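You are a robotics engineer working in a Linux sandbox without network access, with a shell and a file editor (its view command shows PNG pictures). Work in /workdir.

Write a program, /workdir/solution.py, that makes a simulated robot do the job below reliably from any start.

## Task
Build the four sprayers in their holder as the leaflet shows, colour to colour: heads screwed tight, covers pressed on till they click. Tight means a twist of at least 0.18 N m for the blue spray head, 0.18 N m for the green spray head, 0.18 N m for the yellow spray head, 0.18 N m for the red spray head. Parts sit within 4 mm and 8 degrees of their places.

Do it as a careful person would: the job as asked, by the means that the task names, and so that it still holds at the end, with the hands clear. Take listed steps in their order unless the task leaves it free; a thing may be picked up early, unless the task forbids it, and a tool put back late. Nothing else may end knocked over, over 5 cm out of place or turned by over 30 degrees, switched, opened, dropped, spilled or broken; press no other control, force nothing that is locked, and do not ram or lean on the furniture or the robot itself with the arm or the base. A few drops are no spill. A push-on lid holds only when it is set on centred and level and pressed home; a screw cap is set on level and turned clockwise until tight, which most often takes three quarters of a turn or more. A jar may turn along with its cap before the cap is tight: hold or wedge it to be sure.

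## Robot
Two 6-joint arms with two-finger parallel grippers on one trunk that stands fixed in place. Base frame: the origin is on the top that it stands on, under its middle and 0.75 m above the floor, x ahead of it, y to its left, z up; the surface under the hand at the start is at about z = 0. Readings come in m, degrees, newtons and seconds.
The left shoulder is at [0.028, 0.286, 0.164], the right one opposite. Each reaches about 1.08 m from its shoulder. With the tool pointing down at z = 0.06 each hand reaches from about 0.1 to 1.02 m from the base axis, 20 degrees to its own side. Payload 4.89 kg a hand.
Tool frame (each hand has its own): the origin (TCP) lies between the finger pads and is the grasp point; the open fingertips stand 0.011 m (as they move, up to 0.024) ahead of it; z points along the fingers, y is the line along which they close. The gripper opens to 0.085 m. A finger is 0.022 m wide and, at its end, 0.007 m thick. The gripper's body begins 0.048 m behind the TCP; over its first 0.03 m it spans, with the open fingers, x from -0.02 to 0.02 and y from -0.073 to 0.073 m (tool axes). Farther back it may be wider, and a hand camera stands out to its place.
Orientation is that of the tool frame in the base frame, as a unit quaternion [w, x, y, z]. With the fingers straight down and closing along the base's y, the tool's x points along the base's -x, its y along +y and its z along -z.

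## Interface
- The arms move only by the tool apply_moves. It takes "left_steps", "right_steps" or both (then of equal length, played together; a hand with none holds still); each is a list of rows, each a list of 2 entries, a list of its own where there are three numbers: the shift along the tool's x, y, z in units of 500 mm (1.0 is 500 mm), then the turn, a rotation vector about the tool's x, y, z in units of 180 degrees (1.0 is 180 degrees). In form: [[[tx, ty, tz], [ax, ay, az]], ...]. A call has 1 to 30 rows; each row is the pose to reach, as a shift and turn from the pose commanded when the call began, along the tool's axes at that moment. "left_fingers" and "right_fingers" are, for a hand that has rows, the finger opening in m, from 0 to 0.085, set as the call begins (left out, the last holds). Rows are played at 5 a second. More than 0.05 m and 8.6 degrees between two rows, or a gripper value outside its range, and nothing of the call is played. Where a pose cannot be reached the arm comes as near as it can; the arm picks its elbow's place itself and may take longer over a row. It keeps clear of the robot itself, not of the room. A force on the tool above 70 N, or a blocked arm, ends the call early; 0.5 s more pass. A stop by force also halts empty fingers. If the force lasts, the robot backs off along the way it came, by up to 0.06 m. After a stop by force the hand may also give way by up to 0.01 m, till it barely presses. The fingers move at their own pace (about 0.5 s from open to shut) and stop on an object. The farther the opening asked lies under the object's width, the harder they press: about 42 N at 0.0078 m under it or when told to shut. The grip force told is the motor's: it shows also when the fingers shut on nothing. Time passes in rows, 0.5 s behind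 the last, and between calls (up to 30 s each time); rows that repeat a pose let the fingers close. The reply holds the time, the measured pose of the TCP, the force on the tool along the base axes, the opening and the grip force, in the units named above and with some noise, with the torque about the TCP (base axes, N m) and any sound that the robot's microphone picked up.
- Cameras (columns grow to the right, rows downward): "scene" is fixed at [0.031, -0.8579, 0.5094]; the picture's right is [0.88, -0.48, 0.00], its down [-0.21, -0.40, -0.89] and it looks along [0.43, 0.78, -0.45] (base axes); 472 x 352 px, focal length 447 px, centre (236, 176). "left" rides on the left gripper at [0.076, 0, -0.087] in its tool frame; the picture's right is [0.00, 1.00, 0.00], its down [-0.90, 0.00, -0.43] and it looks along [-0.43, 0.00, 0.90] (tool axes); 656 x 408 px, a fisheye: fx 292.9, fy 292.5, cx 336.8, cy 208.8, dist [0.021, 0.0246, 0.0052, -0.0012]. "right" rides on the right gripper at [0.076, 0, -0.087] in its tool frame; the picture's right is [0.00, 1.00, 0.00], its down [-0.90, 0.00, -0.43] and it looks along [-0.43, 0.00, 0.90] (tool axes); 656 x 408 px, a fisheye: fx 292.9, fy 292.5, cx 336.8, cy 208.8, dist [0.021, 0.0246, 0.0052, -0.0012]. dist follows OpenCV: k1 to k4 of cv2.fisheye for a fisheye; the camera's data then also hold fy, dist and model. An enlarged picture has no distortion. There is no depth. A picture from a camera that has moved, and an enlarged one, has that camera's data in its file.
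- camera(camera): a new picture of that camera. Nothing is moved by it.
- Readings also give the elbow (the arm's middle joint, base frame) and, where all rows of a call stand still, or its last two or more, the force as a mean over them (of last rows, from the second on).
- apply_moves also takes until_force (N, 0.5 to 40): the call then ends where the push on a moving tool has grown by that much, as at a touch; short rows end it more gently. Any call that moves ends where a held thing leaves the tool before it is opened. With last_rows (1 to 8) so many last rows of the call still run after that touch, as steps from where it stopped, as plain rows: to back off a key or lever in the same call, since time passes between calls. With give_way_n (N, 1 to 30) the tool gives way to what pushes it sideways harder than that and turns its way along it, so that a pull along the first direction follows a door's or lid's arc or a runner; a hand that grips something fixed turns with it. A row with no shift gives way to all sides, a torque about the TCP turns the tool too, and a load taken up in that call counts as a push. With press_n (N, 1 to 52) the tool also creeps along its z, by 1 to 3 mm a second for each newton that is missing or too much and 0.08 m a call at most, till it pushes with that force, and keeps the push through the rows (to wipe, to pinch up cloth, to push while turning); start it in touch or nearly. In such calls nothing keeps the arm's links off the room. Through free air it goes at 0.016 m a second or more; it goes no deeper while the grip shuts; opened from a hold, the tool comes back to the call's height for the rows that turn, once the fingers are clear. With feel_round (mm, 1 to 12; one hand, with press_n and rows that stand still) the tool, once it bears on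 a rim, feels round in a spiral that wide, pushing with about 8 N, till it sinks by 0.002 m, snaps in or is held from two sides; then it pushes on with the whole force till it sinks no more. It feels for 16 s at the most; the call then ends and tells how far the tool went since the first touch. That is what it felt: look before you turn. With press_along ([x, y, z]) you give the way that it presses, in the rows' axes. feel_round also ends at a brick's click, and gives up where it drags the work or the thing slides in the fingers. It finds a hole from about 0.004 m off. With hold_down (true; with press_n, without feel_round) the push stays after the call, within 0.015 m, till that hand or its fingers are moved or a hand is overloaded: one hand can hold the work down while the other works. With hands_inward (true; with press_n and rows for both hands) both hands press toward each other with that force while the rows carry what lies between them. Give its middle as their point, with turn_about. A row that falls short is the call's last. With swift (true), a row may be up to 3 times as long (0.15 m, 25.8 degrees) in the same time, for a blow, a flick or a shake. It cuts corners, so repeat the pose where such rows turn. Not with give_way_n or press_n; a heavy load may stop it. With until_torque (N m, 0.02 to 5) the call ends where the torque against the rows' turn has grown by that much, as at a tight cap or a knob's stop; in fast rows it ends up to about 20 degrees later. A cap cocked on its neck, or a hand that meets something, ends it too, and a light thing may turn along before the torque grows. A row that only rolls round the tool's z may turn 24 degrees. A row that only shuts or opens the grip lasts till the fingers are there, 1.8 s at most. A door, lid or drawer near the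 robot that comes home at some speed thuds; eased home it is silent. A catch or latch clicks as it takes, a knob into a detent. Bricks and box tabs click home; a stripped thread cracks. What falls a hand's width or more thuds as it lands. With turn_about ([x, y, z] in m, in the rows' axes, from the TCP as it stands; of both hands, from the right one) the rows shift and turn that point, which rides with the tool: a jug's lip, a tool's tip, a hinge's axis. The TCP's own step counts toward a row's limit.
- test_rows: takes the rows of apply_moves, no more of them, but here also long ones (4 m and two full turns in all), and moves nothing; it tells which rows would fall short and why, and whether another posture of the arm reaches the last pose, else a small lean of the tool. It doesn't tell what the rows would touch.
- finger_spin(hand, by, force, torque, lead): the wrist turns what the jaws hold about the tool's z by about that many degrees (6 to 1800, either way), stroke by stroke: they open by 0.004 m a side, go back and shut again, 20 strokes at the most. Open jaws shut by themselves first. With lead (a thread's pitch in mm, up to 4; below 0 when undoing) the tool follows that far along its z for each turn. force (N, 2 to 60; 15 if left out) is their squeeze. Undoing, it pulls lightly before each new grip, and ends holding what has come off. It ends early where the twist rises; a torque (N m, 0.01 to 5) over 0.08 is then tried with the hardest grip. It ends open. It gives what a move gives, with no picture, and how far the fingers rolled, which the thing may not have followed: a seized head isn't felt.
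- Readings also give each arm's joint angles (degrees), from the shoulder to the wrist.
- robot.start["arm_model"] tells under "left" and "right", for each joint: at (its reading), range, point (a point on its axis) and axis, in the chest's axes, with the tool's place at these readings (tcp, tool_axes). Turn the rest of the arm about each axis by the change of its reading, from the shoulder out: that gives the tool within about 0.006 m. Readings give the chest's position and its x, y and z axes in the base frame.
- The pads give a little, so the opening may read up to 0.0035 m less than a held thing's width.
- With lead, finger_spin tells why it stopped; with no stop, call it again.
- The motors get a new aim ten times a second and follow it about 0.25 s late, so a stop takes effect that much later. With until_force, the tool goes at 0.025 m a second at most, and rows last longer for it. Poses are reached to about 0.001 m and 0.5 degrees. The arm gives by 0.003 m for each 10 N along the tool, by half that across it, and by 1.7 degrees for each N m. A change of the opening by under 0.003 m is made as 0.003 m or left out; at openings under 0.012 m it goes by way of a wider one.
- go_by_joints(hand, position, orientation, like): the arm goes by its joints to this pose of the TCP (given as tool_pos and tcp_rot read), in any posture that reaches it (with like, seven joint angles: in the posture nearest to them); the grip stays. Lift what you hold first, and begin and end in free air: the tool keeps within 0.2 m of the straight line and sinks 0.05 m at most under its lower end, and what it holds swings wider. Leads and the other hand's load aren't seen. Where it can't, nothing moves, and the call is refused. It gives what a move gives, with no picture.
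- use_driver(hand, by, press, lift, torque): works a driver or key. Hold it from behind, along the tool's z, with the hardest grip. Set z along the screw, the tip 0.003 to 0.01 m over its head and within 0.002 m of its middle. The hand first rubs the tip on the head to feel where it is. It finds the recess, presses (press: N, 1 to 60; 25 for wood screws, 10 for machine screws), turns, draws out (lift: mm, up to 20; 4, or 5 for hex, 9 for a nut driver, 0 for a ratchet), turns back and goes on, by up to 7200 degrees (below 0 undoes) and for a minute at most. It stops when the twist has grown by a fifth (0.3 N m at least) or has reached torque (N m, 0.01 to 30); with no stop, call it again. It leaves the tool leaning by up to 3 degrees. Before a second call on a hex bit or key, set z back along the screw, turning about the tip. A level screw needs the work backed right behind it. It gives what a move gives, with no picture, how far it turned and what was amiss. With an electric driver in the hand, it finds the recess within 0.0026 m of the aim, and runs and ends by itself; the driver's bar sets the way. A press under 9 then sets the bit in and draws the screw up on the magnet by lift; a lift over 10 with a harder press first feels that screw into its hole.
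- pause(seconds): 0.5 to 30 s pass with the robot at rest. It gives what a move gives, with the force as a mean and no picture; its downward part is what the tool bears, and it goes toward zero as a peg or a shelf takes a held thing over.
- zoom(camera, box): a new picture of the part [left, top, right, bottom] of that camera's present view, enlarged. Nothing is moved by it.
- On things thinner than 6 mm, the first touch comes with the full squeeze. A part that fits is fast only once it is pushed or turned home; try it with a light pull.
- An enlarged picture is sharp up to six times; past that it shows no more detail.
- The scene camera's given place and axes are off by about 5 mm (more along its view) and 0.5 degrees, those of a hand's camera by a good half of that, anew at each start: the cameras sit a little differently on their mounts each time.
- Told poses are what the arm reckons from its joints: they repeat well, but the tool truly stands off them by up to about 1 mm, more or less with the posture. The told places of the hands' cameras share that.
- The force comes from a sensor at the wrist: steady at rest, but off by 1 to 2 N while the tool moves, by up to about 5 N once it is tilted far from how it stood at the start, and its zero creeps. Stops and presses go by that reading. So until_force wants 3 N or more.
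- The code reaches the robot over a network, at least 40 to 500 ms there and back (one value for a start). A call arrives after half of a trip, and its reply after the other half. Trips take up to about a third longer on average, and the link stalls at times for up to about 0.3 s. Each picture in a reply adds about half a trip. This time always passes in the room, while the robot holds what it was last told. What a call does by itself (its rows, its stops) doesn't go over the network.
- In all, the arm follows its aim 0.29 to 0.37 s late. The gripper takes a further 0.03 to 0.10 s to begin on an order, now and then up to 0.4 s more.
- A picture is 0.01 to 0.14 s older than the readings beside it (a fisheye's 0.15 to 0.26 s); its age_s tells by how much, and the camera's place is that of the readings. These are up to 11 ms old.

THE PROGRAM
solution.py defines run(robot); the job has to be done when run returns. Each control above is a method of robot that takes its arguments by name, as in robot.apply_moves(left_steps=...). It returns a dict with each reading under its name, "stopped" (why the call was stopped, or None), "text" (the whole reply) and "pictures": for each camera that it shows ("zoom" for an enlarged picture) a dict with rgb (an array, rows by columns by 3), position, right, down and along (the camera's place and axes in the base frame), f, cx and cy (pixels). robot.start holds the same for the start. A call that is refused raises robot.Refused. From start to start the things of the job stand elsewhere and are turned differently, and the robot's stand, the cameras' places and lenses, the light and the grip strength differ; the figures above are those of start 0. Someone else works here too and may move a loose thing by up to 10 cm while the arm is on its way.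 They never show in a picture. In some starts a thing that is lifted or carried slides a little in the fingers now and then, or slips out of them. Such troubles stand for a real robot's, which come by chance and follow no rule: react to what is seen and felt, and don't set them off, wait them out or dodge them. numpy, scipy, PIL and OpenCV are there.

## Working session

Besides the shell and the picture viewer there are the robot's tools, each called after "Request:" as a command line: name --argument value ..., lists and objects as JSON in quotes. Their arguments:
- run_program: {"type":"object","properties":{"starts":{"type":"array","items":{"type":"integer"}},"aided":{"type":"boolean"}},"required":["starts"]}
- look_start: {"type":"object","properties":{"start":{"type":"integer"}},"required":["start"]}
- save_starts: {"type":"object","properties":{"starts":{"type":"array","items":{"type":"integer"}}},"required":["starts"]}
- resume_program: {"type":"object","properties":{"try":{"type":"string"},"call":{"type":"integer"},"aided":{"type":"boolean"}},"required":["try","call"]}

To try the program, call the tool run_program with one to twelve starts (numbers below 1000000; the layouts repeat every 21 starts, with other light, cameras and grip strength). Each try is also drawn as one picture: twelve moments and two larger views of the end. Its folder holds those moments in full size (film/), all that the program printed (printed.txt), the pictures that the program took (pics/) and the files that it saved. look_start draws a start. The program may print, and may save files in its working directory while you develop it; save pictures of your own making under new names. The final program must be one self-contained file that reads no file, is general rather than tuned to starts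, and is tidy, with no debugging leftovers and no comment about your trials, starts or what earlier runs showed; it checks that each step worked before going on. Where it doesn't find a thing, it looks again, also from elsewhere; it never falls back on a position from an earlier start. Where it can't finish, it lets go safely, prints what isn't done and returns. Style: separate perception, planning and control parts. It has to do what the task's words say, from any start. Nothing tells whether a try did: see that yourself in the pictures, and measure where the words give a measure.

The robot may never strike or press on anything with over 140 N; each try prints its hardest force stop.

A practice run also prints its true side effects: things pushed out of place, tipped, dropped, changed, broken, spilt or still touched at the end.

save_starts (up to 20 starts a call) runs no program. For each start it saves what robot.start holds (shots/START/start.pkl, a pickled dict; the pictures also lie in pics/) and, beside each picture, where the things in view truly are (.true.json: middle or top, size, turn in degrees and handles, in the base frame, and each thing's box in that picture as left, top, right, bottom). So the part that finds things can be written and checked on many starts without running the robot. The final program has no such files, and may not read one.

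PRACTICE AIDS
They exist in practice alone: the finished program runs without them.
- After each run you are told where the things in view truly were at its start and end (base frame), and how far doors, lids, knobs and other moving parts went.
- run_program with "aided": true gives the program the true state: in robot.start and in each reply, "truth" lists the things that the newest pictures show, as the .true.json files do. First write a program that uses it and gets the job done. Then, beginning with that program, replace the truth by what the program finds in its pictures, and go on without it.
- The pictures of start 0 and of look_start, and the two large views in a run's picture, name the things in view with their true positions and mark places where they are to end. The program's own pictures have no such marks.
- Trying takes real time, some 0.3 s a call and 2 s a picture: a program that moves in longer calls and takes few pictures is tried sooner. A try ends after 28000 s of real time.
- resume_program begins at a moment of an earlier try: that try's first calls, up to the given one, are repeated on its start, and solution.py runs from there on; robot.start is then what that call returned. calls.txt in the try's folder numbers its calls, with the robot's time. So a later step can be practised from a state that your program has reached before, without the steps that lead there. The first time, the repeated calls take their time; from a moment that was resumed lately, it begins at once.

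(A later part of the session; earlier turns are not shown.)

```bash
cd /workdir && cat src/g2_transfer.py src/h_control.py
```

```text
Grip = namedtuple("Grip", "tool width cost")   # tool: the TCP's pose in the part's axes
Pick = namedtuple("Pick", "cost opening")
Transfer = namedtuple("Transfer", "cost linkage part grip opening goal release")

LEAST_GAP = 1.2 * MM
LIFT = 0.065


@lru_cache(maxsize=None)
def grips(kind):
    """All the ways in which the hand fits round a part."""
    found = []
    for pinch in kind.pinches:
        width = pinch.width * MM
        upright = shift(*np.multiply(pinch.point, MM)) @ pointing_down(0, 0, 0, np.degrees(np.arctan2(-pinch.axis[0], pinch.axis[1])))
        for spin, tilt, (rank, depth) in itertools.product(range(0, 360, 180 if kind.period else 15), range(-170, 181, 10),
                                                           enumerate(pinch.depths)):
            tool = upright @ turn(Z, spin) @ turn(Y, tilt) @ shift(z=depth * MM - fingertip(width))
            found.append(Grip(tool, width, pinch.cost + 0.7 * rank + abs(tilt) / 18))
    part = Obstacles(boxes_of(kind.shape, np.eye(4)))
    return [grip for grip in found if part.gap(carry_spheres(grip.tool, hand_with(grip.width + 3 * MM))[None])[0] > -0.3 * MM]


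def slant_of(poses):
    """How far tool poses lean from straight down."""
    return np.degrees(np.arccos(np.clip(-poses[..., 2, 2], -1, 1)))


def tightness(gap):
    return np.inf if gap < LEAST_GAP else 4 * max(1 - gap / 0.01, 0) ** 1.5


def run_of(pose, way):
    return np.array([shift(*way * share) @ pose for share in (0, 0.1, 0.25, 0.45, 0.7, 1)])


def way_out(part, pose):
    """The way from a grip at a pose up to where the fingertips are clear of the part."""
    across = pose[:3, 1]
    up = unit(Z - across * across[2])
    spheres = carry_spheres(pose, hand_with(0.0))
    depth = (carry(part.pose, part.kind.shape.corners) @ up).max() - (spheres[:, :3] @ up - spheres[:, 3]).min()
    return up * (depth + 0.012)


def widest_opening(space, pose, way, width):
    """The best opening with which the empty hand comes to a grip or leaves it."""
    choices = [Pick(np.inf, 0.085)]
    for cost, room_ in ((0, 0.02), (0.7, 0.013), (2, 0.007)):
        opening = min(width + room_, 0.085)
        if cost < min(choices).cost:
            choices.append(Pick(cost + tightness(space.along(run_of(pose, way), hand_with(opening), -FAR)), opening))
    return min(choices)


def pick_cost(space, part, grip):
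    """What it costs to take a part with a grip, and with which opening."""
    pose, hand = part.pose @ grip.tool, hand_with(grip.width)
    spheres = carry_spheres(pose, hand)
    if (spheres[:, 2] - spheres[:, 3]).min() < 1.5 * MM:
        return Pick(np.inf, 0.085)
    coming = widest_opening(space, pose, way_out(part, pose), grip.width)
    if np.isinf(coming.cost):
        return coming
    return Pick(coming.cost + 0.3 * tightness(space.along(run_of(pose, LIFT * Z), hand, -FAR)), coming.opening)


def place_cost(space, pose, width, rise):
    """What it costs to set a part down with the tool at a pose, and how wide the fingers then open."""
    hand = hand_with(width)
    spheres = carry_spheres(pose, hand)
    if (spheres[:, 2] - spheres[:, 3]).min() < 1.5 * MM:
        return Pick(np.inf, 0.085)
    coming = 0.3 * tightness(space.along(run_of(pose, rise * Z), hand, -FAR))
    if np.isinf(coming):
        return Pick(np.inf, 0.085)
    leaving = widest_opening(space, pose, LIFT * Z, width)
    return Pick(coming + leaving.cost, leaving.opening)


def winding_room(linkage, joints):
    """How far the wrist can still roll clockwise, as seen from above."""
    return linkage.HIGH[5] - 4 - joints[..., 5] * linkage.mirror[1]


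def plan_transfer(world, linkages, part, goals, fitting, without=()):
    """The cheapest way to bring a part to one of some goals with one grip, or None."""
    kind, goals, best = part.kind, np.array(goals), None
    usable = [grip for grip in grips(kind) if slant_of(part.pose @ grip.tool) < 62 and abs((part.pose @ grip.tool)[2, 1]) < 0.5]
    if fitting and kind is HEAD:
        usable = [grip for grip in usable if grip.width < 0.03]   # wider fingers would sweep its neighbours as it turns
    if not usable or not len(goals):
        return None
    tools = np.array([grip.tool for grip in usable])
    for linkage in linkages:
        columns = [other.column for other in linkages if other is not linkage]
        space = Space(linkage, scenery(world, (part, *without)) + boxes_round(columns))
        starts, ends = part.pose @ tools, goals @ tools[:, None]
        first, last = linkage.solve(starts)[:, None], linkage.solve(ends)
        costs = (np.array([grip.cost for grip in usable]) + slant_of(starts) / 25)[:, None] + slant_of(ends) / 25
        costs += np.abs(first[..., 5] - last[..., 5]) / 250 + linkage.strain(first) + linkage.strain(last)
        costs[slant_of(ends) > (kind.slant if fitting else 60) + 2] = np.nan
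        if fitting and kind is HEAD:
            costs += np.where(winding_room(linkage, last) < 60, 4, 0)
        picks, places = {}, {}
        for k, goal in zip(*np.unravel_index(np.argsort(costs, None), costs.shape)):
            limit = best.cost if best else np.inf
            if not costs[k, goal] < limit:
                break
            if k not in picks:
                picks[k] = pick_cost(space, part, usable[k])
            if costs[k, goal] + picks[k].cost >= limit:
                continue
            key = (ends[k, goal].round(3) + 0.0).tobytes(), usable[k].width
            if key not in places:
                places[key] = place_cost(space, ends[k, goal], usable[k].width, kind.rise if fitting else LIFT)
            total = costs[k, goal] + picks[k].cost + places[key].cost
            if total < limit:
                best = Transfer(total, linkage, part, usable[k], picks[k].opening, goals[goal], places[key].opening)
    return best


def probes(kind, tool, rings):
    """Offsets from a seat at which to try a part, likeliest first: it is less sure along the fingers' flats than across."""
    grid = [(i + j / 2, j * np.sqrt(0.75)) for i, j in itertools.product(range(-2 * rings, 2 * rings + 1), repeat=2)]
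    grid = sorted(grid, key=lambda point: np.hypot(point[0], 1.4 * point[1]))[:3 * rings * (rings + 1) + 1]
    across = unit(tool[:3, 1] * [1, 1, 0])
    return kind.play * np.array(grid) @ [np.cross(across, Z), across]


def way_in(kind, seat, offset):
    """A part's poses on its way down to a seat and a little beyond, close together where it may touch."""
    heights = [kind.entry + 0.01]
    while heights[-1] > -8 * MM:
        near = min(abs(heights[-1] - level) for level in (kind.entry, kind.bears)) < 6 * MM
        heights.append(heights[-1] - (1.5 if near else 4.5) * MM)
    # A tube that hangs askew is guided by the neck once its tip is in, so the hand comes back to the middle.
    shares = np.minimum(np.divide(heights, kind.entry - 0.02), 1) if kind is TUBE else np.ones(len(heights))
    return [shift(*offset * share + height * Z) @ seat for height, share in zip(heights, shares)]


def plan_release(world, linkage, part, grip):
    """The way to lay a part that is in the hand on a free spot, or None."""
    space = Space(linkage, scenery(world, (part,)))
    for goals in layouts(part.kind, free_spots(world, part)):
        ends = np.array(goals).reshape(-1, 4, 4) @ grip.tool
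        costs = slant_of(ends) / 25 + linkage.strain(linkage.solve(ends))
        for k in np.argsort(costs)[:np.isfinite(costs).sum()]:
            place = place_cost(space, ends[k], grip.width, LIFT)
            if place.cost < 3:
                return Transfer(place.cost, linkage, part, grip, place.opening, goals[k], place.opening)
    return None


def twins(kind, pose):
    """The poses in which a kind looks as it does at the given one."""
    return [pose @ turn(Z, angle) for angle in np.arange(0, 360, kind.period or 15)]


def free_spots(world, part, count=8):
    """Places on the table, best first, that leave room round a part for the hand."""
    grid = np.stack(np.meshgrid(np.arange(0.14, 0.62, 0.02), np.arange(-0.5, 0.5, 0.02)), -1).reshape(-1, 2)
    reach = part.kind.shape.radius if part.kind is not BOTTLE else 0.04
    columns = balls(np.c_[grid, 0.01 + 0 * grid[:, 0]], np.c_[grid, 0.13 + 0 * grid[:, 0]], 4, reach + 0.015)
    gaps = Obstacles(scenery(world, (part,))).gap(columns)
    scores = np.where(gaps > 0, gaps - 0.06 * np.linalg.norm(grid - [0.3, 0], axis=1), -np.inf)
    spots = []
    while len(spots) < count and np.isfinite(scores.max()):
        spots.append(grid[scores.argmax()])
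        scores[np.linalg.norm(grid - spots[-1], axis=1) < 0.1] = -np.inf
    return spots


def layouts(kind, spots):
    """For each way in which a kind can be laid down, upright first, its poses on some spots."""
    return [[shift(*spot) @ resting(kind.shape, down, yaw) for spot in spots for yaw in range(0, 360, 30)]
            for down in kind.rests[kind is TUBE:3]]


def plan_detour(world, linkages, part, seats):
    """The way to lay a part on a free spot from which it can be taken better, or None."""
    rests = layouts(part.kind, free_spots(world, part))
    upright = [] if part.kind is TUBE else rests.pop(0)

    def helps(pose):
        trial = Thing(part.kind, part.colour, pose)
        return any(plan_transfer(world, linkages, trial, goals, goals is seats, (part,)) for goals in (seats, upright))

    if transfer := plan_transfer(world, linkages, part, upright, False):
        return transfer
    for goals in rests:
        if plan_transfer(world, linkages, part, goals, False):
            if transfer := plan_transfer(world, linkages, part, list(itertools.islice(filter(helps, goals), 6)), False):
                return transfer
    return None


def plan_clearing(world, linkages, part):
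    """The way to move aside a loose neighbour that keeps the hand from a part, or None."""
    near = [other for other in world.parts if other is not part and other.pose is not None and not other.fitted
            and np.linalg.norm(other.centre - part.centre) < 0.16]
    for other in sorted(near, key=lambda other: np.linalg.norm(other.centre - part.centre)):
        if plan_transfer(world, linkages, part, [part.pose], fitting=False, without=(other,)):
            for goals in layouts(other.kind, free_spots(world, other)):
                if transfer := plan_transfer(world, linkages, other, goals, False):
                    return transfer
    return None


def plan_vantage(world, linkages, point, eyes):
    """An arm and a posture that give a good view of a point, away from some earlier camera places."""
    poses = np.array([pointing_down(*point[:2], 0.34, yaw) @ shift(back, side) for yaw in range(0, 360, 30)
                      for back in (-0.1, 0.03, 0.14) for side in (-0.15, 0, 0.15)])
    cameras = poses[:, :3] @ [0.076, 0, -0.087, 1]
    costs = np.abs(np.linalg.norm((cameras - point)[:, :2], axis=1) - 0.12) * 10
    for eye in eyes:
        costs[np.linalg.norm(cameras - eye, axis=1) < 0.14] += 10
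    best = np.inf, None, None
    for linkage in linkages:
        joints = linkage.solve(poses)
        valid = np.isfinite(joints[:, 0])
        if valid.any():
            columns = boxes_round(other.column for other in linkages if other is not linkage)
            gaps = Space(linkage, scenery(world) + columns).gaps(joints[valid], hand_with(0.085))
            total = np.where(gaps > TRAVEL_GAP, costs[valid] + linkage.strain(joints[valid]) + np.abs(joints[valid, 5]) / 300
                             + np.linalg.norm(point - linkage.column[:3]), np.inf)
            if total.min() < best[0]:
                best = total.min(), linkage, joints[valid][total.argmin()]
    return best[1:]


# ======================================================================
# Control
# ======================================================================

class Trouble(Exception):
    """A step did not go as planned."""


class Link:
    """The robot, with its latest readings."""

    def __init__(self, robot):
        self.robot, self.readings = robot, dict(robot.start)
        self.sounds = ""

    def call(self, control, **arguments):
        try:
            reply = getattr(self.robot, control)(**arguments)
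        except self.robot.Refused as refusal:
            raise Trouble(f"{control} was refused: {refusal}") from None
        self.readings.update(reply)
        self.sounds += str(reply.get("heard", ""))
        return reply


class Arm:
    """Moves one arm through given tool poses and takes pictures with its camera."""

    CAMERA = shift(0.076, 0, -0.087) @ turn(Y, -25.5) @ turn(Z, 90)
    FOCAL, MIDDLE, SIZE = 293, np.array([336, 208]), np.array([656, 408])

    def __init__(self, link, side):
        self.link, self.side = link, side
        self.linkage, self.lens = Linkage(side, link.readings), Lens()
        self.load = None   # the part in the fingers
        self.grip = None   # how it is held
        self.aim = self.pose   # the pose last commanded; the measured one scatters round it

    def reading(self, name):
        return np.array(self.link.readings[f"{self.side}_{name}"], float)

    @property
    def pose(self):
        pose = shift(*self.reading("tool_pos"))
        pose[:3, :3] = Rotation.from_quat(np.roll(self.reading("tcp_rot"), -1)).as_matrix()
        return pose

    @property
    def joints(self):
        return np.delete(self.reading("joint angles"), 2)

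    @property
    def opening(self):
        return float(np.clip(self.reading("gripper_width"), 0, 0.085))

    @property
    def hand(self):
        if self.load is None:
            return hand_with(self.opening)
        return hand_with(self.opening, self.load.kind, inverse(self.grip.tool))

    def pinches(self, width):
        """Whether the fingers press on something of about this width."""
        return self.reading("grasp_force") > 10 and -5.5 * MM < self.opening - width < 3.5 * MM

    @property
    def spheres(self):
        return self.linkage.all_spheres(self.joints, round(self.opening, 3))

    def play(self, poses, fingers=None, **options):
        """Goes through the poses, one a row, and tells why the robot stopped early, or None."""
        poses = list(poses)
        while poses:
            steps = []
            while poses and len(steps) < 30 and separation(self.aim, poses[0])[1] < 170:
                end = squared(poses.pop(0))
                steps.append(inverse(self.aim) @ end)
            arguments = {f"{self.side}_steps": [[(s[:3, 3] / 0.5).tolist(), (rotation_vector(s) / 180).tolist()] for s in steps]}
            if fingers is not None:
                arguments[f"{self.side}_fingers"] = float(fingers)
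            stopped = self.link.call("apply_moves", **arguments, **options)["stopped"]
            self.aim = self.pose if stopped else end
            self._follow_load()
            if stopped:
                return stopped
        return None

    def _follow_load(self):
        part = self.load
        if part is None:
            return
        part.pose = self.aim @ inverse(self.grip.tool)
        if not self.pinches(self.grip.width):
            self.grip = self.grip._replace(width=self.opening)
            if self.opening < 4 * MM:
                self.load = None
                part.forget()
            raise Trouble(f"the {part} has slipped")

    def move(self, poses, fingers=None):
        """Goes through the poses in free air."""
        stopped = self.play(poses, fingers)
        distance, angle = separation(self.pose, poses[-1])
        self.aim = between(self.aim, self.pose, 0.3 if distance < 3 * MM and angle < 1.5 else 1)
        if stopped or distance > 0.012 or angle > 4:
            raise Trouble(f"the {self.side} arm did not arrive: {stopped or 'it fell short'}")

    def line(self, target):
        self.move(straight(self.aim, target, 0.035))

    def hop(self, target):
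        """Goes to a pose nearby: first up, then across, then down."""
        height = max(self.aim[2, 3], target[2, 3])
        corners = [self.aim, *(shift(z=height - pose[2, 3]) @ pose for pose in (self.aim, target)), target]
        self.move([pose for a, b in zip(corners, corners[1:]) for pose in straight(a, b, 0.035)])

    def feel(self, poses, force=4):
        """Goes slowly down through the poses. True if something was touched on the way."""
        touched = bool(self.play(poses, until_force=force))
        if touched:
            nearest = min(poses, key=lambda pose: separation(pose, self.pose)[0])
            self.aim = shift(z=self.pose[2, 3] - nearest[2, 3]) @ nearest
            self._follow_load()
        return touched

    def feel_to(self, target, force=4, step=4.5 * MM):
        return self.feel(straight(self.aim, target, step), force)

    def set_fingers(self, opening):
        self.play([self.aim], opening)
        for _ in range(3):
            if abs(self.opening - opening) > 3 * MM and (opening > self.opening or self.reading("grasp_force") < 20):
                self.play([self.aim] * 2, opening)

    def pixels(self, points):
        """Roughly where points show in the camera's picture."""
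        local = carry(inverse(self.pose @ self.CAMERA), np.reshape(points, (-1, 3)))
        return self.MIDDLE + self.FOCAL * np.arctan2(np.hypot(*local.T[:2]), local[:, 2])[:, None] * unit(local[:, :2])

    def zoom_box(self, points, field):
        """The box of the camera's picture that shows some points and at least a field of view."""
        pixels = np.clip(self.pixels(points), 0, self.SIZE)
        width = np.clip(np.ptp(pixels, axis=0).max() + 30, self.FOCAL * np.radians(field), 380)
        half = width / 2 * self.SIZE / self.SIZE[0]
        middle = np.clip((pixels.min(0) + pixels.max(0)) / 2, half + 1, self.SIZE - half - 1)
        return [*(middle - half).tolist(), *(middle + half).tolist()]
```

```bash
cd /workdir && cat src/i_cell.py && cat src/j_job.py
```

```text
class Cell:
    """Both arms at their table: moves them clear of everything, and keeps the world up to date."""

    # Where the right hand looks from for a view of the whole table: x, y, heading and lean.
    SURVEY = ((0.44, -0.08, 90, 0), (0.45, -0.32, 0, 0), (0.38, -0.24, -90, -8), (0.36, -0.27, -155, -12))

    def __init__(self, robot):
        self.link = Link(robot)
        self.arms = [Arm(self.link, side) for side in ("right", "left")]
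        self.linkages = [arm.linkage for arm in self.arms]
        feet = [Box(shift(*linkage.column[:2], 0.02), np.array([0.078, 0.078, 0.02]), 0.078) for linkage in self.linkages]
        self.world = World(feet + boxes_round([(*robot.start["pictures"]["scene"]["position"], 0.12)]))
        left = self.arms[1].spheres
        self.world.wall = max(self.world.wall, (left[:, 1] + left[:, 3]).max())
        self.unseen = [block((0.2, 2), (-0.33, 0.33), (0, 0.16))]

    def arm_of(self, linkage):
        return self.arms[self.linkages.index(linkage)]

    def other(self, arm):
        return self.arms[arm is self.arms[0]]

    def space(self, arm, without=(), alone=False):
        """Where an arm can be; alone, as if the other one were out of its way."""
        other = self.other(arm)
        boxes = boxes_round([other.linkage.column]) if alone else boxes_round(other.spheres, 0.015)
        return Space(arm.linkage, scenery(self.world, (arm.load, *without)) + self.unseen + boxes)

    def make_room(self, arm, postures):
        """Takes the other arm out of the way of an arm that is to pass through some postures."""
        other = self.other(arm)
        postures = [arm.joints, *(joints for joints in postures if np.isfinite(joints[0]))]
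        swept = np.concatenate([arm.linkage.all_spheres(np.linspace(a, b, int(np.abs(a - b).max() / 12) + 2), 0.085)[:, ::2]
                                for a, b in zip(postures, postures[1:] + postures[-1:])]).reshape(-1, 4)
        now = sphere_gap(other.spheres, swept)
        if now > 0.07:
            return
        space = self.space(other)
        rests = RESTS + [0, 0, 0, 0, 0, np.clip(other.joints[5], -90, 90)]
        rests = rests[space.gaps(rests, other.hand) > TRAVEL_GAP]
        gaps = np.array([sphere_gap(other.linkage.all_spheres(rest, 0.085), swept) for rest in rests])
        costs = np.abs(rests - other.joints).max(1) / 1500 - np.minimum(gaps, 0.16)
        for k in np.argsort(costs)[:6]:
            if gaps[k] > now + 0.01 and (route := space.route(other.joints, rests[k], other.hand)):
                return other.move(tool_path(other.linkage, route))

    def travel(self, arm, pose, fingers=None, then=()):
        """Takes the tool to a pose through free air; then lists poses that it will go to afterwards."""
        joints = arm.linkage.solve(pose)
        if not np.isfinite(joints[0]):
            raise Trouble(f"the {arm.side} arm cannot reach that far")
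        self.make_room(arm, arm.linkage.solve([pose, *then]))
        hand = arm.hand if fingers is None else np.concatenate([arm.hand, hand_with(fingers)])
        space = self.space(arm)
        route = space.gaps(joints[None], hand)[0] > -2 * MM and space.route(arm.joints, joints, hand)
        if not route:
            raise Trouble(f"the {arm.side} arm finds no free way")
        arm.move(tool_path(arm.linkage, route), fingers)

    def rise(self, arm, height, without=()):
        """Draws the hand straight up until all of it and its load is above a height, or as far as there is room."""
        spheres = carry_spheres(arm.aim, arm.hand)
        needed = height - (spheres[:, 2] - spheres[:, 3]).min()
        if needed > 2 * MM:
            arm.line(self.space(arm, without).reach(arm.aim, needed * Z, hand_with(arm.opening)))

    def look(self, arm, points, field=40):
        picture = self.link.call("zoom", camera=arm.side, box=arm.zoom_box(points, field))["pictures"]["zoom"]
        return View(picture, arm.lens, np.concatenate([each.spheres for each in self.arms]))

    def sweep(self, arm, offset=np.eye(4)):
        """Views of an arm's half of the table."""
        sign, views = arm.linkage.mirror[1], []
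        for x, y, yaw, lean in self.SURVEY:
            pose = pointing_down(x, y * sign, 0.42, yaw * sign) @ turn(Y, lean) @ offset
            if self.space(arm, alone=True).along(pose[None], arm.hand) > 0.01:
                self.travel(arm, pose)
                views += [self.look(arm, carry(arm.pose, (0.02, side, 0.45)), 58) for side in (-0.27, 0.27)]
        return views

    def survey(self):
        """Finds the holder, learns the cameras from it, and finds everything else."""
        world, seen = self.world, []
        for arm in self.arms:
            arm.line(shift(z=max(0.45 - arm.pose[2, 3], 0)) @ arm.pose)
        for arm in self.arms:
            views = self.sweep(arm)
            arm.lens.table = table_colour(views)
            for offset in shift(), shift(0.04, 0.04, 0.05), shift(-0.04, -0.04, -0.04):
                if world.holder.pose is None:
                    views += self.sweep(arm, offset) if offset[:3, 3].any() else []
                    world.holder.pose = spot_holder(views)
            if world.holder.pose is None:
                raise Trouble("the holder is nowhere to be seen")
            calibrate(arm.lens, views, world.holder)
            middle = carry(world.holder.pose, (-0.05, 0, 0.23))
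            for yaw in -90, 90:
                self.travel(arm, pointing_down(*middle, yaw * arm.linkage.mirror[1]) @ shift(-0.04))
                views.append(self.look(arm, carry(world.holder.pose, (-0.05, -0.03, 0.04)), 66))
            if calibrate(arm.lens, views, world.holder) < 0.4:
                raise Trouble("the holder does not look as it should")
            seen += views
        world.find_leaflet(seen)
        world.find_wall(seen)
        world.detect(seen, world.missing)
        self.unseen = []
        self.search_table(world.missing)

    def search(self, part):
        """Looks for a part that has gone missing: round where it last was, then over the whole table."""
        world, point, views = self.world, part.centre * [1, 1, 0], []
        for _ in range(4):
            linkage, joints = plan_vantage(world, self.linkages, point, [view.pose[:3, 3] for view in views])
            if linkage:
                self.travel(self.arm_of(linkage), linkage.pose(joints))
                views.append(self.look(self.arm_of(linkage), point + 0.04 * Z, 62))
            if len(views) > 1:
                world.find_on_seat(part, views)
                world.review(views, point, 0.2)
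                world.detect(views, world.missing)
            if part.pose is not None:
                return
        self.search_table([part], views)
        part.last_pose = None

    def search_table(self, things, views=()):
        """Looks over the whole table, from more than one place, until some things are found."""
        world, views = self.world, list(views)
        for offset, arm in itertools.product((shift(0.03, -0.05, 0.04), shift(-0.05, 0.05, -0.03)), self.arms):
            if any(thing.pose is None for thing in things):
                views += self.sweep(arm, offset)
                world.review(views, world.holder.centre, 2)
                world.detect(views, world.missing)


class Screwing:
    """Screws the head in an arm's hand tight, from where it rests on the thread.

    The hand presses on the head while it turns, or the head would bind on its gasket well before the thread ends.
    """

    WINDING = 810            # the length of the thread
    BRISK = 780              # the part of that which needs no care
    LEAD = 3.5 * MM / 360    # how far the head sinks for each degree
    PRELOAD = 7.5 * MM       # the hand aims this far below where it is, so that it presses with some 17 N
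    TIGHT = 0.4              # N m; well over what is asked, since the reading scatters

    def __init__(self, arm, opening):
        self.arm, self.opening = arm, opening
        self.axis, self.top = shift(*arm.load.pose[:2, 3]), arm.pose[2, 3]
        self.idle, self.turned = arm.reading("ft_torque")[2], 0.0

    @property
    def twist(self):
        return self.arm.reading("ft_torque")[2] - self.idle

    def round_axis(self, angle, pose):
        return self.axis @ turn(Z, angle) @ inverse(self.axis) @ pose

    def at_height(self, height):
        return shift(z=height - self.arm.aim[2, 3]) @ self.arm.aim

    def press(self):
        self.arm.play(straight(self.arm.aim, self.at_height(self.arm.pose[2, 3] - self.PRELOAD), 3 * MM))

    def ease(self):
        """Takes the push and the twist off the head."""
        unwound = self.round_axis(np.clip(2 * self.twist, 0, 2), self.at_height(self.top - min(self.LEAD * self.turned, HEAD.bears)))
        self.arm.play(straight(self.arm.aim, unwound, 3 * MM))

    def wind(self, angle, step, **options):
        """Turns clockwise. True if the twist ended that early."""
        before = self.at_height(self.arm.pose[2, 3] - self.PRELOAD)
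        angles = np.linspace(0, angle, int(np.ceil(angle / step - 1e-6)) + 1)[1:]
        stopped = self.arm.play([shift(z=-self.LEAD * a) @ self.round_axis(-a, before) for a in angles], **options)
        self.turned -= heading(self.arm.aim @ inverse(before))
        return bool(stopped)

    def regrip(self):
        """Lets go, winds the wrist back by half a turn above the head, and takes the head again."""
        self.ease()
        arm, head, low = self.arm, self.arm.load, self.arm.aim
        high, target = shift(z=0.036) @ low, self.round_axis(180, low)
        arm.load = None
        arm.set_fingers(self.opening)
        arm.move([high, *(self.round_axis(angle, high) for angle in np.linspace(0, 180, 24))])
        arm.feel_to(target)
        if separation(arm.pose, target)[0] > 3 * MM:
            raise Trouble(f"the fingers met something on their way to the {head}")
        arm.set_fingers(0)
        arm.load, arm.grip = head, arm.grip._replace(tool=inverse(head.pose) @ arm.aim)

    def holds(self):
        """Tries the head in small steps. True if it takes a tight head's twist."""
        self.press()
        for _ in range(5):
            self.wind(0.6, 0.6)
            if self.twist > self.TIGHT:
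                return True
        return False

    def run(self):
        self.press()
        for _ in range(40):
            room, left = winding_room(self.arm.linkage, self.arm.joints), self.BRISK - self.turned
            if room < 25:
                self.regrip()
                self.press()
            elif self.wind(min(room, left, 165), 8, until_torque=0.3) if left > 10 else self.wind(24, 0.8, until_torque=0.2):
                if self.holds():
                    return self.ease()
        raise Trouble(f"the {self.arm.load} does not get tight")


class Builder:
    """Puts the sprayers together, step by step as the leaflet shows."""

    CLEAR_HEIGHT = 0.175   # above this, nothing that lies or stands about is in the way
    PATIENCE = 55          # how many times in all a part is taken or tried

    def __init__(self, cell):
        self.cell, self.world = cell, cell.world
        self.colours = list(COLOURS[::-1])   # the sprayers that can still be finished

    def build(self):
        self.cell.survey()
        for _ in range(self.PATIENCE):
            kind = next((kind for kind in STEPS if self.pending(kind)), None)
            if kind is None:
                return
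            try:
                self.advance(kind)
            except Trouble as trouble:
                print(f"Setback: {trouble}.")
                self.recover()

    def pending(self, kind):
        return [colour for colour in self.colours if not self.world.fitted(kind, colour)]

    def give_up(self, colours, reason):
        print(f"Leaving the {' and the '.join(colours)} sprayer: {reason}.")
        self.colours = [colour for colour in self.colours if colour not in colours]

    def seats(self, kind, colour):
        seat = self.world.seat(kind, colour)
        return twins(kind, seat @ turn(Z, Screwing.WINDING) if kind is HEAD else seat)

    def advance(self, kind):
        """Fits one more part of a kind, or else does something that makes that possible."""
        cell, world, linkages = self.cell, self.world, self.cell.linkages
        for part in world.missing:
            if part.last_pose is not None:
                return cell.search(part)
        parts = [(part, colour) for colour in self.pending(kind) for part in world.parts
                 if part.kind is kind and not part.fitted and (kind is TUBE or part.colour == colour)]
        wanted = [(part, colour) for part, colour in parts if part.pose is not None]
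        for part, colour in wanted:
            if transfer := plan_transfer(world, linkages, part, self.seats(kind, colour), True):
                return self.mount(self.pick(transfer), transfer, colour)
        for part, colour in wanted:
            if transfer := plan_detour(world, linkages, part, self.seats(kind, colour)) or plan_clearing(world, linkages, part):
                return self.set_down(self.pick(transfer), transfer)
        if wanted:
            return self.give_up(self.pending(kind), f"no hand can get at its {kind.name}")
        cell.search_table([part for part, _ in parts])
        if all(part.pose is None for part, _ in parts):
            self.give_up(self.pending(kind), f"its {kind.name} is nowhere to be seen")

    def pick(self, transfer):
        """Takes a part as planned, looking again on the way. Returns the arm that holds it."""
        cell, part, grip = self.cell, transfer.part, transfer.grip
        arm = cell.arm_of(transfer.linkage)
        if arm.load:
            raise Trouble(f"the {arm.side} hand is not free")
        pose, end = part.pose @ grip.tool, transfer.goal @ grip.tool
        above = shift(*way_out(part, pose)) @ pose
        afar = cell.space(arm, (part,), alone=True).reach(above, pose[:3, 3] - 0.16 * pose[:3, 2] - above[:3, 3],
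                                                          hand_with(transfer.opening), 0.012)
        if afar[2, 3] > above[2, 3] + 0.04 and above[2, 3] < self.CLEAR_HEIGHT:
            cell.travel(arm, afar, transfer.opening, then=[pose, shift(z=0.08) @ end, end])
            self.check_on(arm, part, 58)
            pose = part.pose @ grip.tool
            arm.line(shift(*way_out(part, pose)) @ pose)
        else:
            cell.travel(arm, above, transfer.opening, then=[pose, shift(z=0.08) @ end, end])
        self.check_on(arm, part, 50)
        pose, way = part.pose @ grip.tool, way_out(part, part.pose @ grip.tool)
        if cell.space(arm, (part,)).along(run_of(pose, way), hand_with(transfer.opening), -FAR) < -0.5 * MM:
            raise Trouble(f"the way to the {part} is no longer free")
        arm.line(shift(*way) @ pose)
        arm.feel_to(pose, 5)
        if separation(arm.pose, pose)[0] > 2.5 * MM:
            part.forget()
            raise Trouble(f"the fingers met something on their way to the {part}")
        arm.set_fingers(0)
        if not arm.pinches(grip.width):
            part.forget()
            arm.set_fingers(transfer.opening)
            raise Trouble(f"the fingers did not close on the {part} as they should")
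        arm.load, arm.grip = part, grip
        cell.rise(arm, self.CLEAR_HEIGHT)
        return arm

    def check_on(self, arm, part, field):
        """Makes sure that a part and its neighbours still are where they were seen."""
        self.world.review([self.cell.look(arm, part.centre, field)], part.centre, 0.13)
        if part.pose is None:
            raise Trouble(f"the {part} is no longer where it was")

    def look_at_load(self, arm):
        """Corrects how the part in the hand is held. False if it does not show as it should."""
        part, tool = arm.load, arm.pose
        part.pose = tool @ inverse(arm.grip.tool)
        pose = fit_in_hand(part, tool, self.cell.look(arm, part.corners, 34))
        if pose is not None:
            part.pose, arm.grip = pose, arm.grip._replace(tool=inverse(pose) @ tool)
        return pose is not None

    def let_go(self, arm, pose, opening):
        """Leaves the part in the hand at a pose, and draws the hand up."""
        part, arm.load = arm.load, None
        part.pose = pose
        arm.set_fingers(opening)
        self.cell.rise(arm, max(self.CLEAR_HEIGHT, part.corners[:, 2].max() + 0.035), without=(part,))

    def set_down(self, arm, transfer):
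        """Lays the part in the hand on a free spot."""
        part = arm.load
        self.cell.travel(arm, shift(z=LIFT) @ transfer.goal @ arm.grip.tool)
        sure = self.look_at_load(arm)
        pose = transfer.goal @ arm.grip.tool
        if sure:
            arm.hop(shift(z=0.025) @ pose)
            arm.feel_to(shift(z=6 * MM) @ pose, 3)
        if not sure or arm.pose[2, 3] - pose[2, 3] < 8 * MM:
            arm.feel_to(shift(z=-6 * MM) @ pose, 3, 2 * MM)
        sure &= abs(arm.pose[2, 3] - pose[2, 3]) < 5 * MM
        self.let_go(arm, transfer.goal, transfer.release)
        if not sure:
            part.forget()

    def aim(self, arm, goal, colour):
        """Looks at the part in the hand and at what it goes onto. Returns its seat as those pictures have it."""
        cell, part, kind = self.cell, arm.load, arm.load.kind
        above = shift(z=kind.rise) @ goal @ arm.grip.tool
        aside = shift(*-0.07 * unit(above[:3, 0] * [1, 1, 0]) + 0.02 * Z) @ above
        way = np.array([above, between(above, aside, 0.5), aside])
        if kind in (BOTTLE, TUBE) or cell.space(arm, alone=True).along(way, arm.hand) < 5 * MM:
            aside = above
        cell.travel(arm, aside, then=[goal @ arm.grip.tool])
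        if not self.look_at_load(arm):
            raise Trouble(f"the {part} is not held as it was taken")
        if kind not in (HEAD, COVER):
            return goal
        base = self.world.fitted(TUBE if kind is HEAD else HEAD, colour)
        view = cell.look(arm, carry(base.pose, marked_point(base.kind)), 30)
        if self.world.refit(base, [view], ON_SEAT, (4, 2, 1)) is False and kind is HEAD:
            base.forget()
            raise Trouble(f"the {base} is not in its place")
        if kind is COVER:
            return nearest_twin(COVER, self.world.seat(COVER, colour), goal)
        return shift(*base.pose[:2, 3] - goal[:2, 3]) @ goal

    def lower(self, arm, seat, rings):
        """Lowers the part in the hand onto its seat, trying round it where it catches. True if it got there."""
        part, kind = arm.load, arm.load.kind
        slack = 7 * MM if kind is COVER else kind.bears + min((kind.entry - kind.bears) / 2, 0.012)
        for offset in probes(kind, arm.aim, rings):
            poses = [pose @ arm.grip.tool for pose in way_in(kind, seat, offset)]
            arm.hop(poses[0])
            if not arm.feel(poses[1:]):
                break
            if part.pose[2, 3] - seat[2, 3] < slack and (kind is not COVER or self.click(arm)):
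                return True
        arm.line(shift(z=seat[2, 3] + kind.rise - part.pose[2, 3]) @ arm.aim)
        return False

    def click(self, arm):
        """Presses the cover in the hand down. True if it clicks."""
        for force in 26, 34:
            arm.feel_to(shift(z=-0.025) @ arm.aim, force, MM)
            if "snap" in self.cell.link.sounds or "click" in self.cell.link.sounds:
                return True
        return False

    def mount(self, arm, transfer, colour):
        """Fits the part in the hand onto the sprayer of a colour, and checks that it is there."""
        part, kind = arm.load, arm.load.kind
        self.cell.link.sounds = ""
        for rings in 1, 2, 3:
            seat = self.aim(arm, transfer.goal, colour)
            if self.lower(arm, seat, rings):
                break
        else:
            raise Trouble(f"the {part} does not go onto its seat")
        part.fitted, part.colour = True, colour
        if kind is HEAD:
            seat = self.screw(arm, seat, transfer.release)
        self.let_go(arm, seat, transfer.release)
        seen = self.world.refit(part, [self.cell.look(arm, part.corners)], ON_SEAT, (4, 2, 1))
        if not kind.bears:
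            distance, part.pose = misfit(kind, part.pose, seat)[0], seat
            if seen is False or distance > 4 * MM:
                part.forget()
                raise Trouble(f"the {part} does not sit as it should")

    def screw(self, arm, start, opening):
        """Screws the head in the hand tight and returns its pose. One that is on its thread is never lifted again."""
        head, screwing = arm.load, Screwing(arm, opening)
        try:
            screwing.run()
        except Trouble as trouble:
            self.give_up([head.colour], trouble)
            arm.load, head.fitted = head, False
        return start @ turn(Z, -screwing.turned)

    def recover(self):
        """Brings both hands, empty, up into free air."""
        for arm in self.cell.arms:
            for _ in range(3):
                try:
                    self.cell.rise(arm, self.CLEAR_HEIGHT + 0.03)
                    if arm.load and (transfer := plan_release(self.world, arm.linkage, arm.load, arm.grip)):
                        self.set_down(arm, transfer)
                    break
                except Trouble as trouble:
                    print(f"While clearing the {arm.side} hand: {trouble}.")


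def run(robot):
    builder = Builder(Cell(robot))
    try:
        builder.build()
    except Trouble as trouble:
        print(f"Stopped: {trouble}.")
    builder.recover()
    undone = [f"{colour} {kind.name}" for kind in STEPS for colour in COLOURS if not builder.world.fitted(kind, colour)]
    print("Not fitted: " + ", ".join(undone) + "." if undone else "All four sprayers are built.")
```

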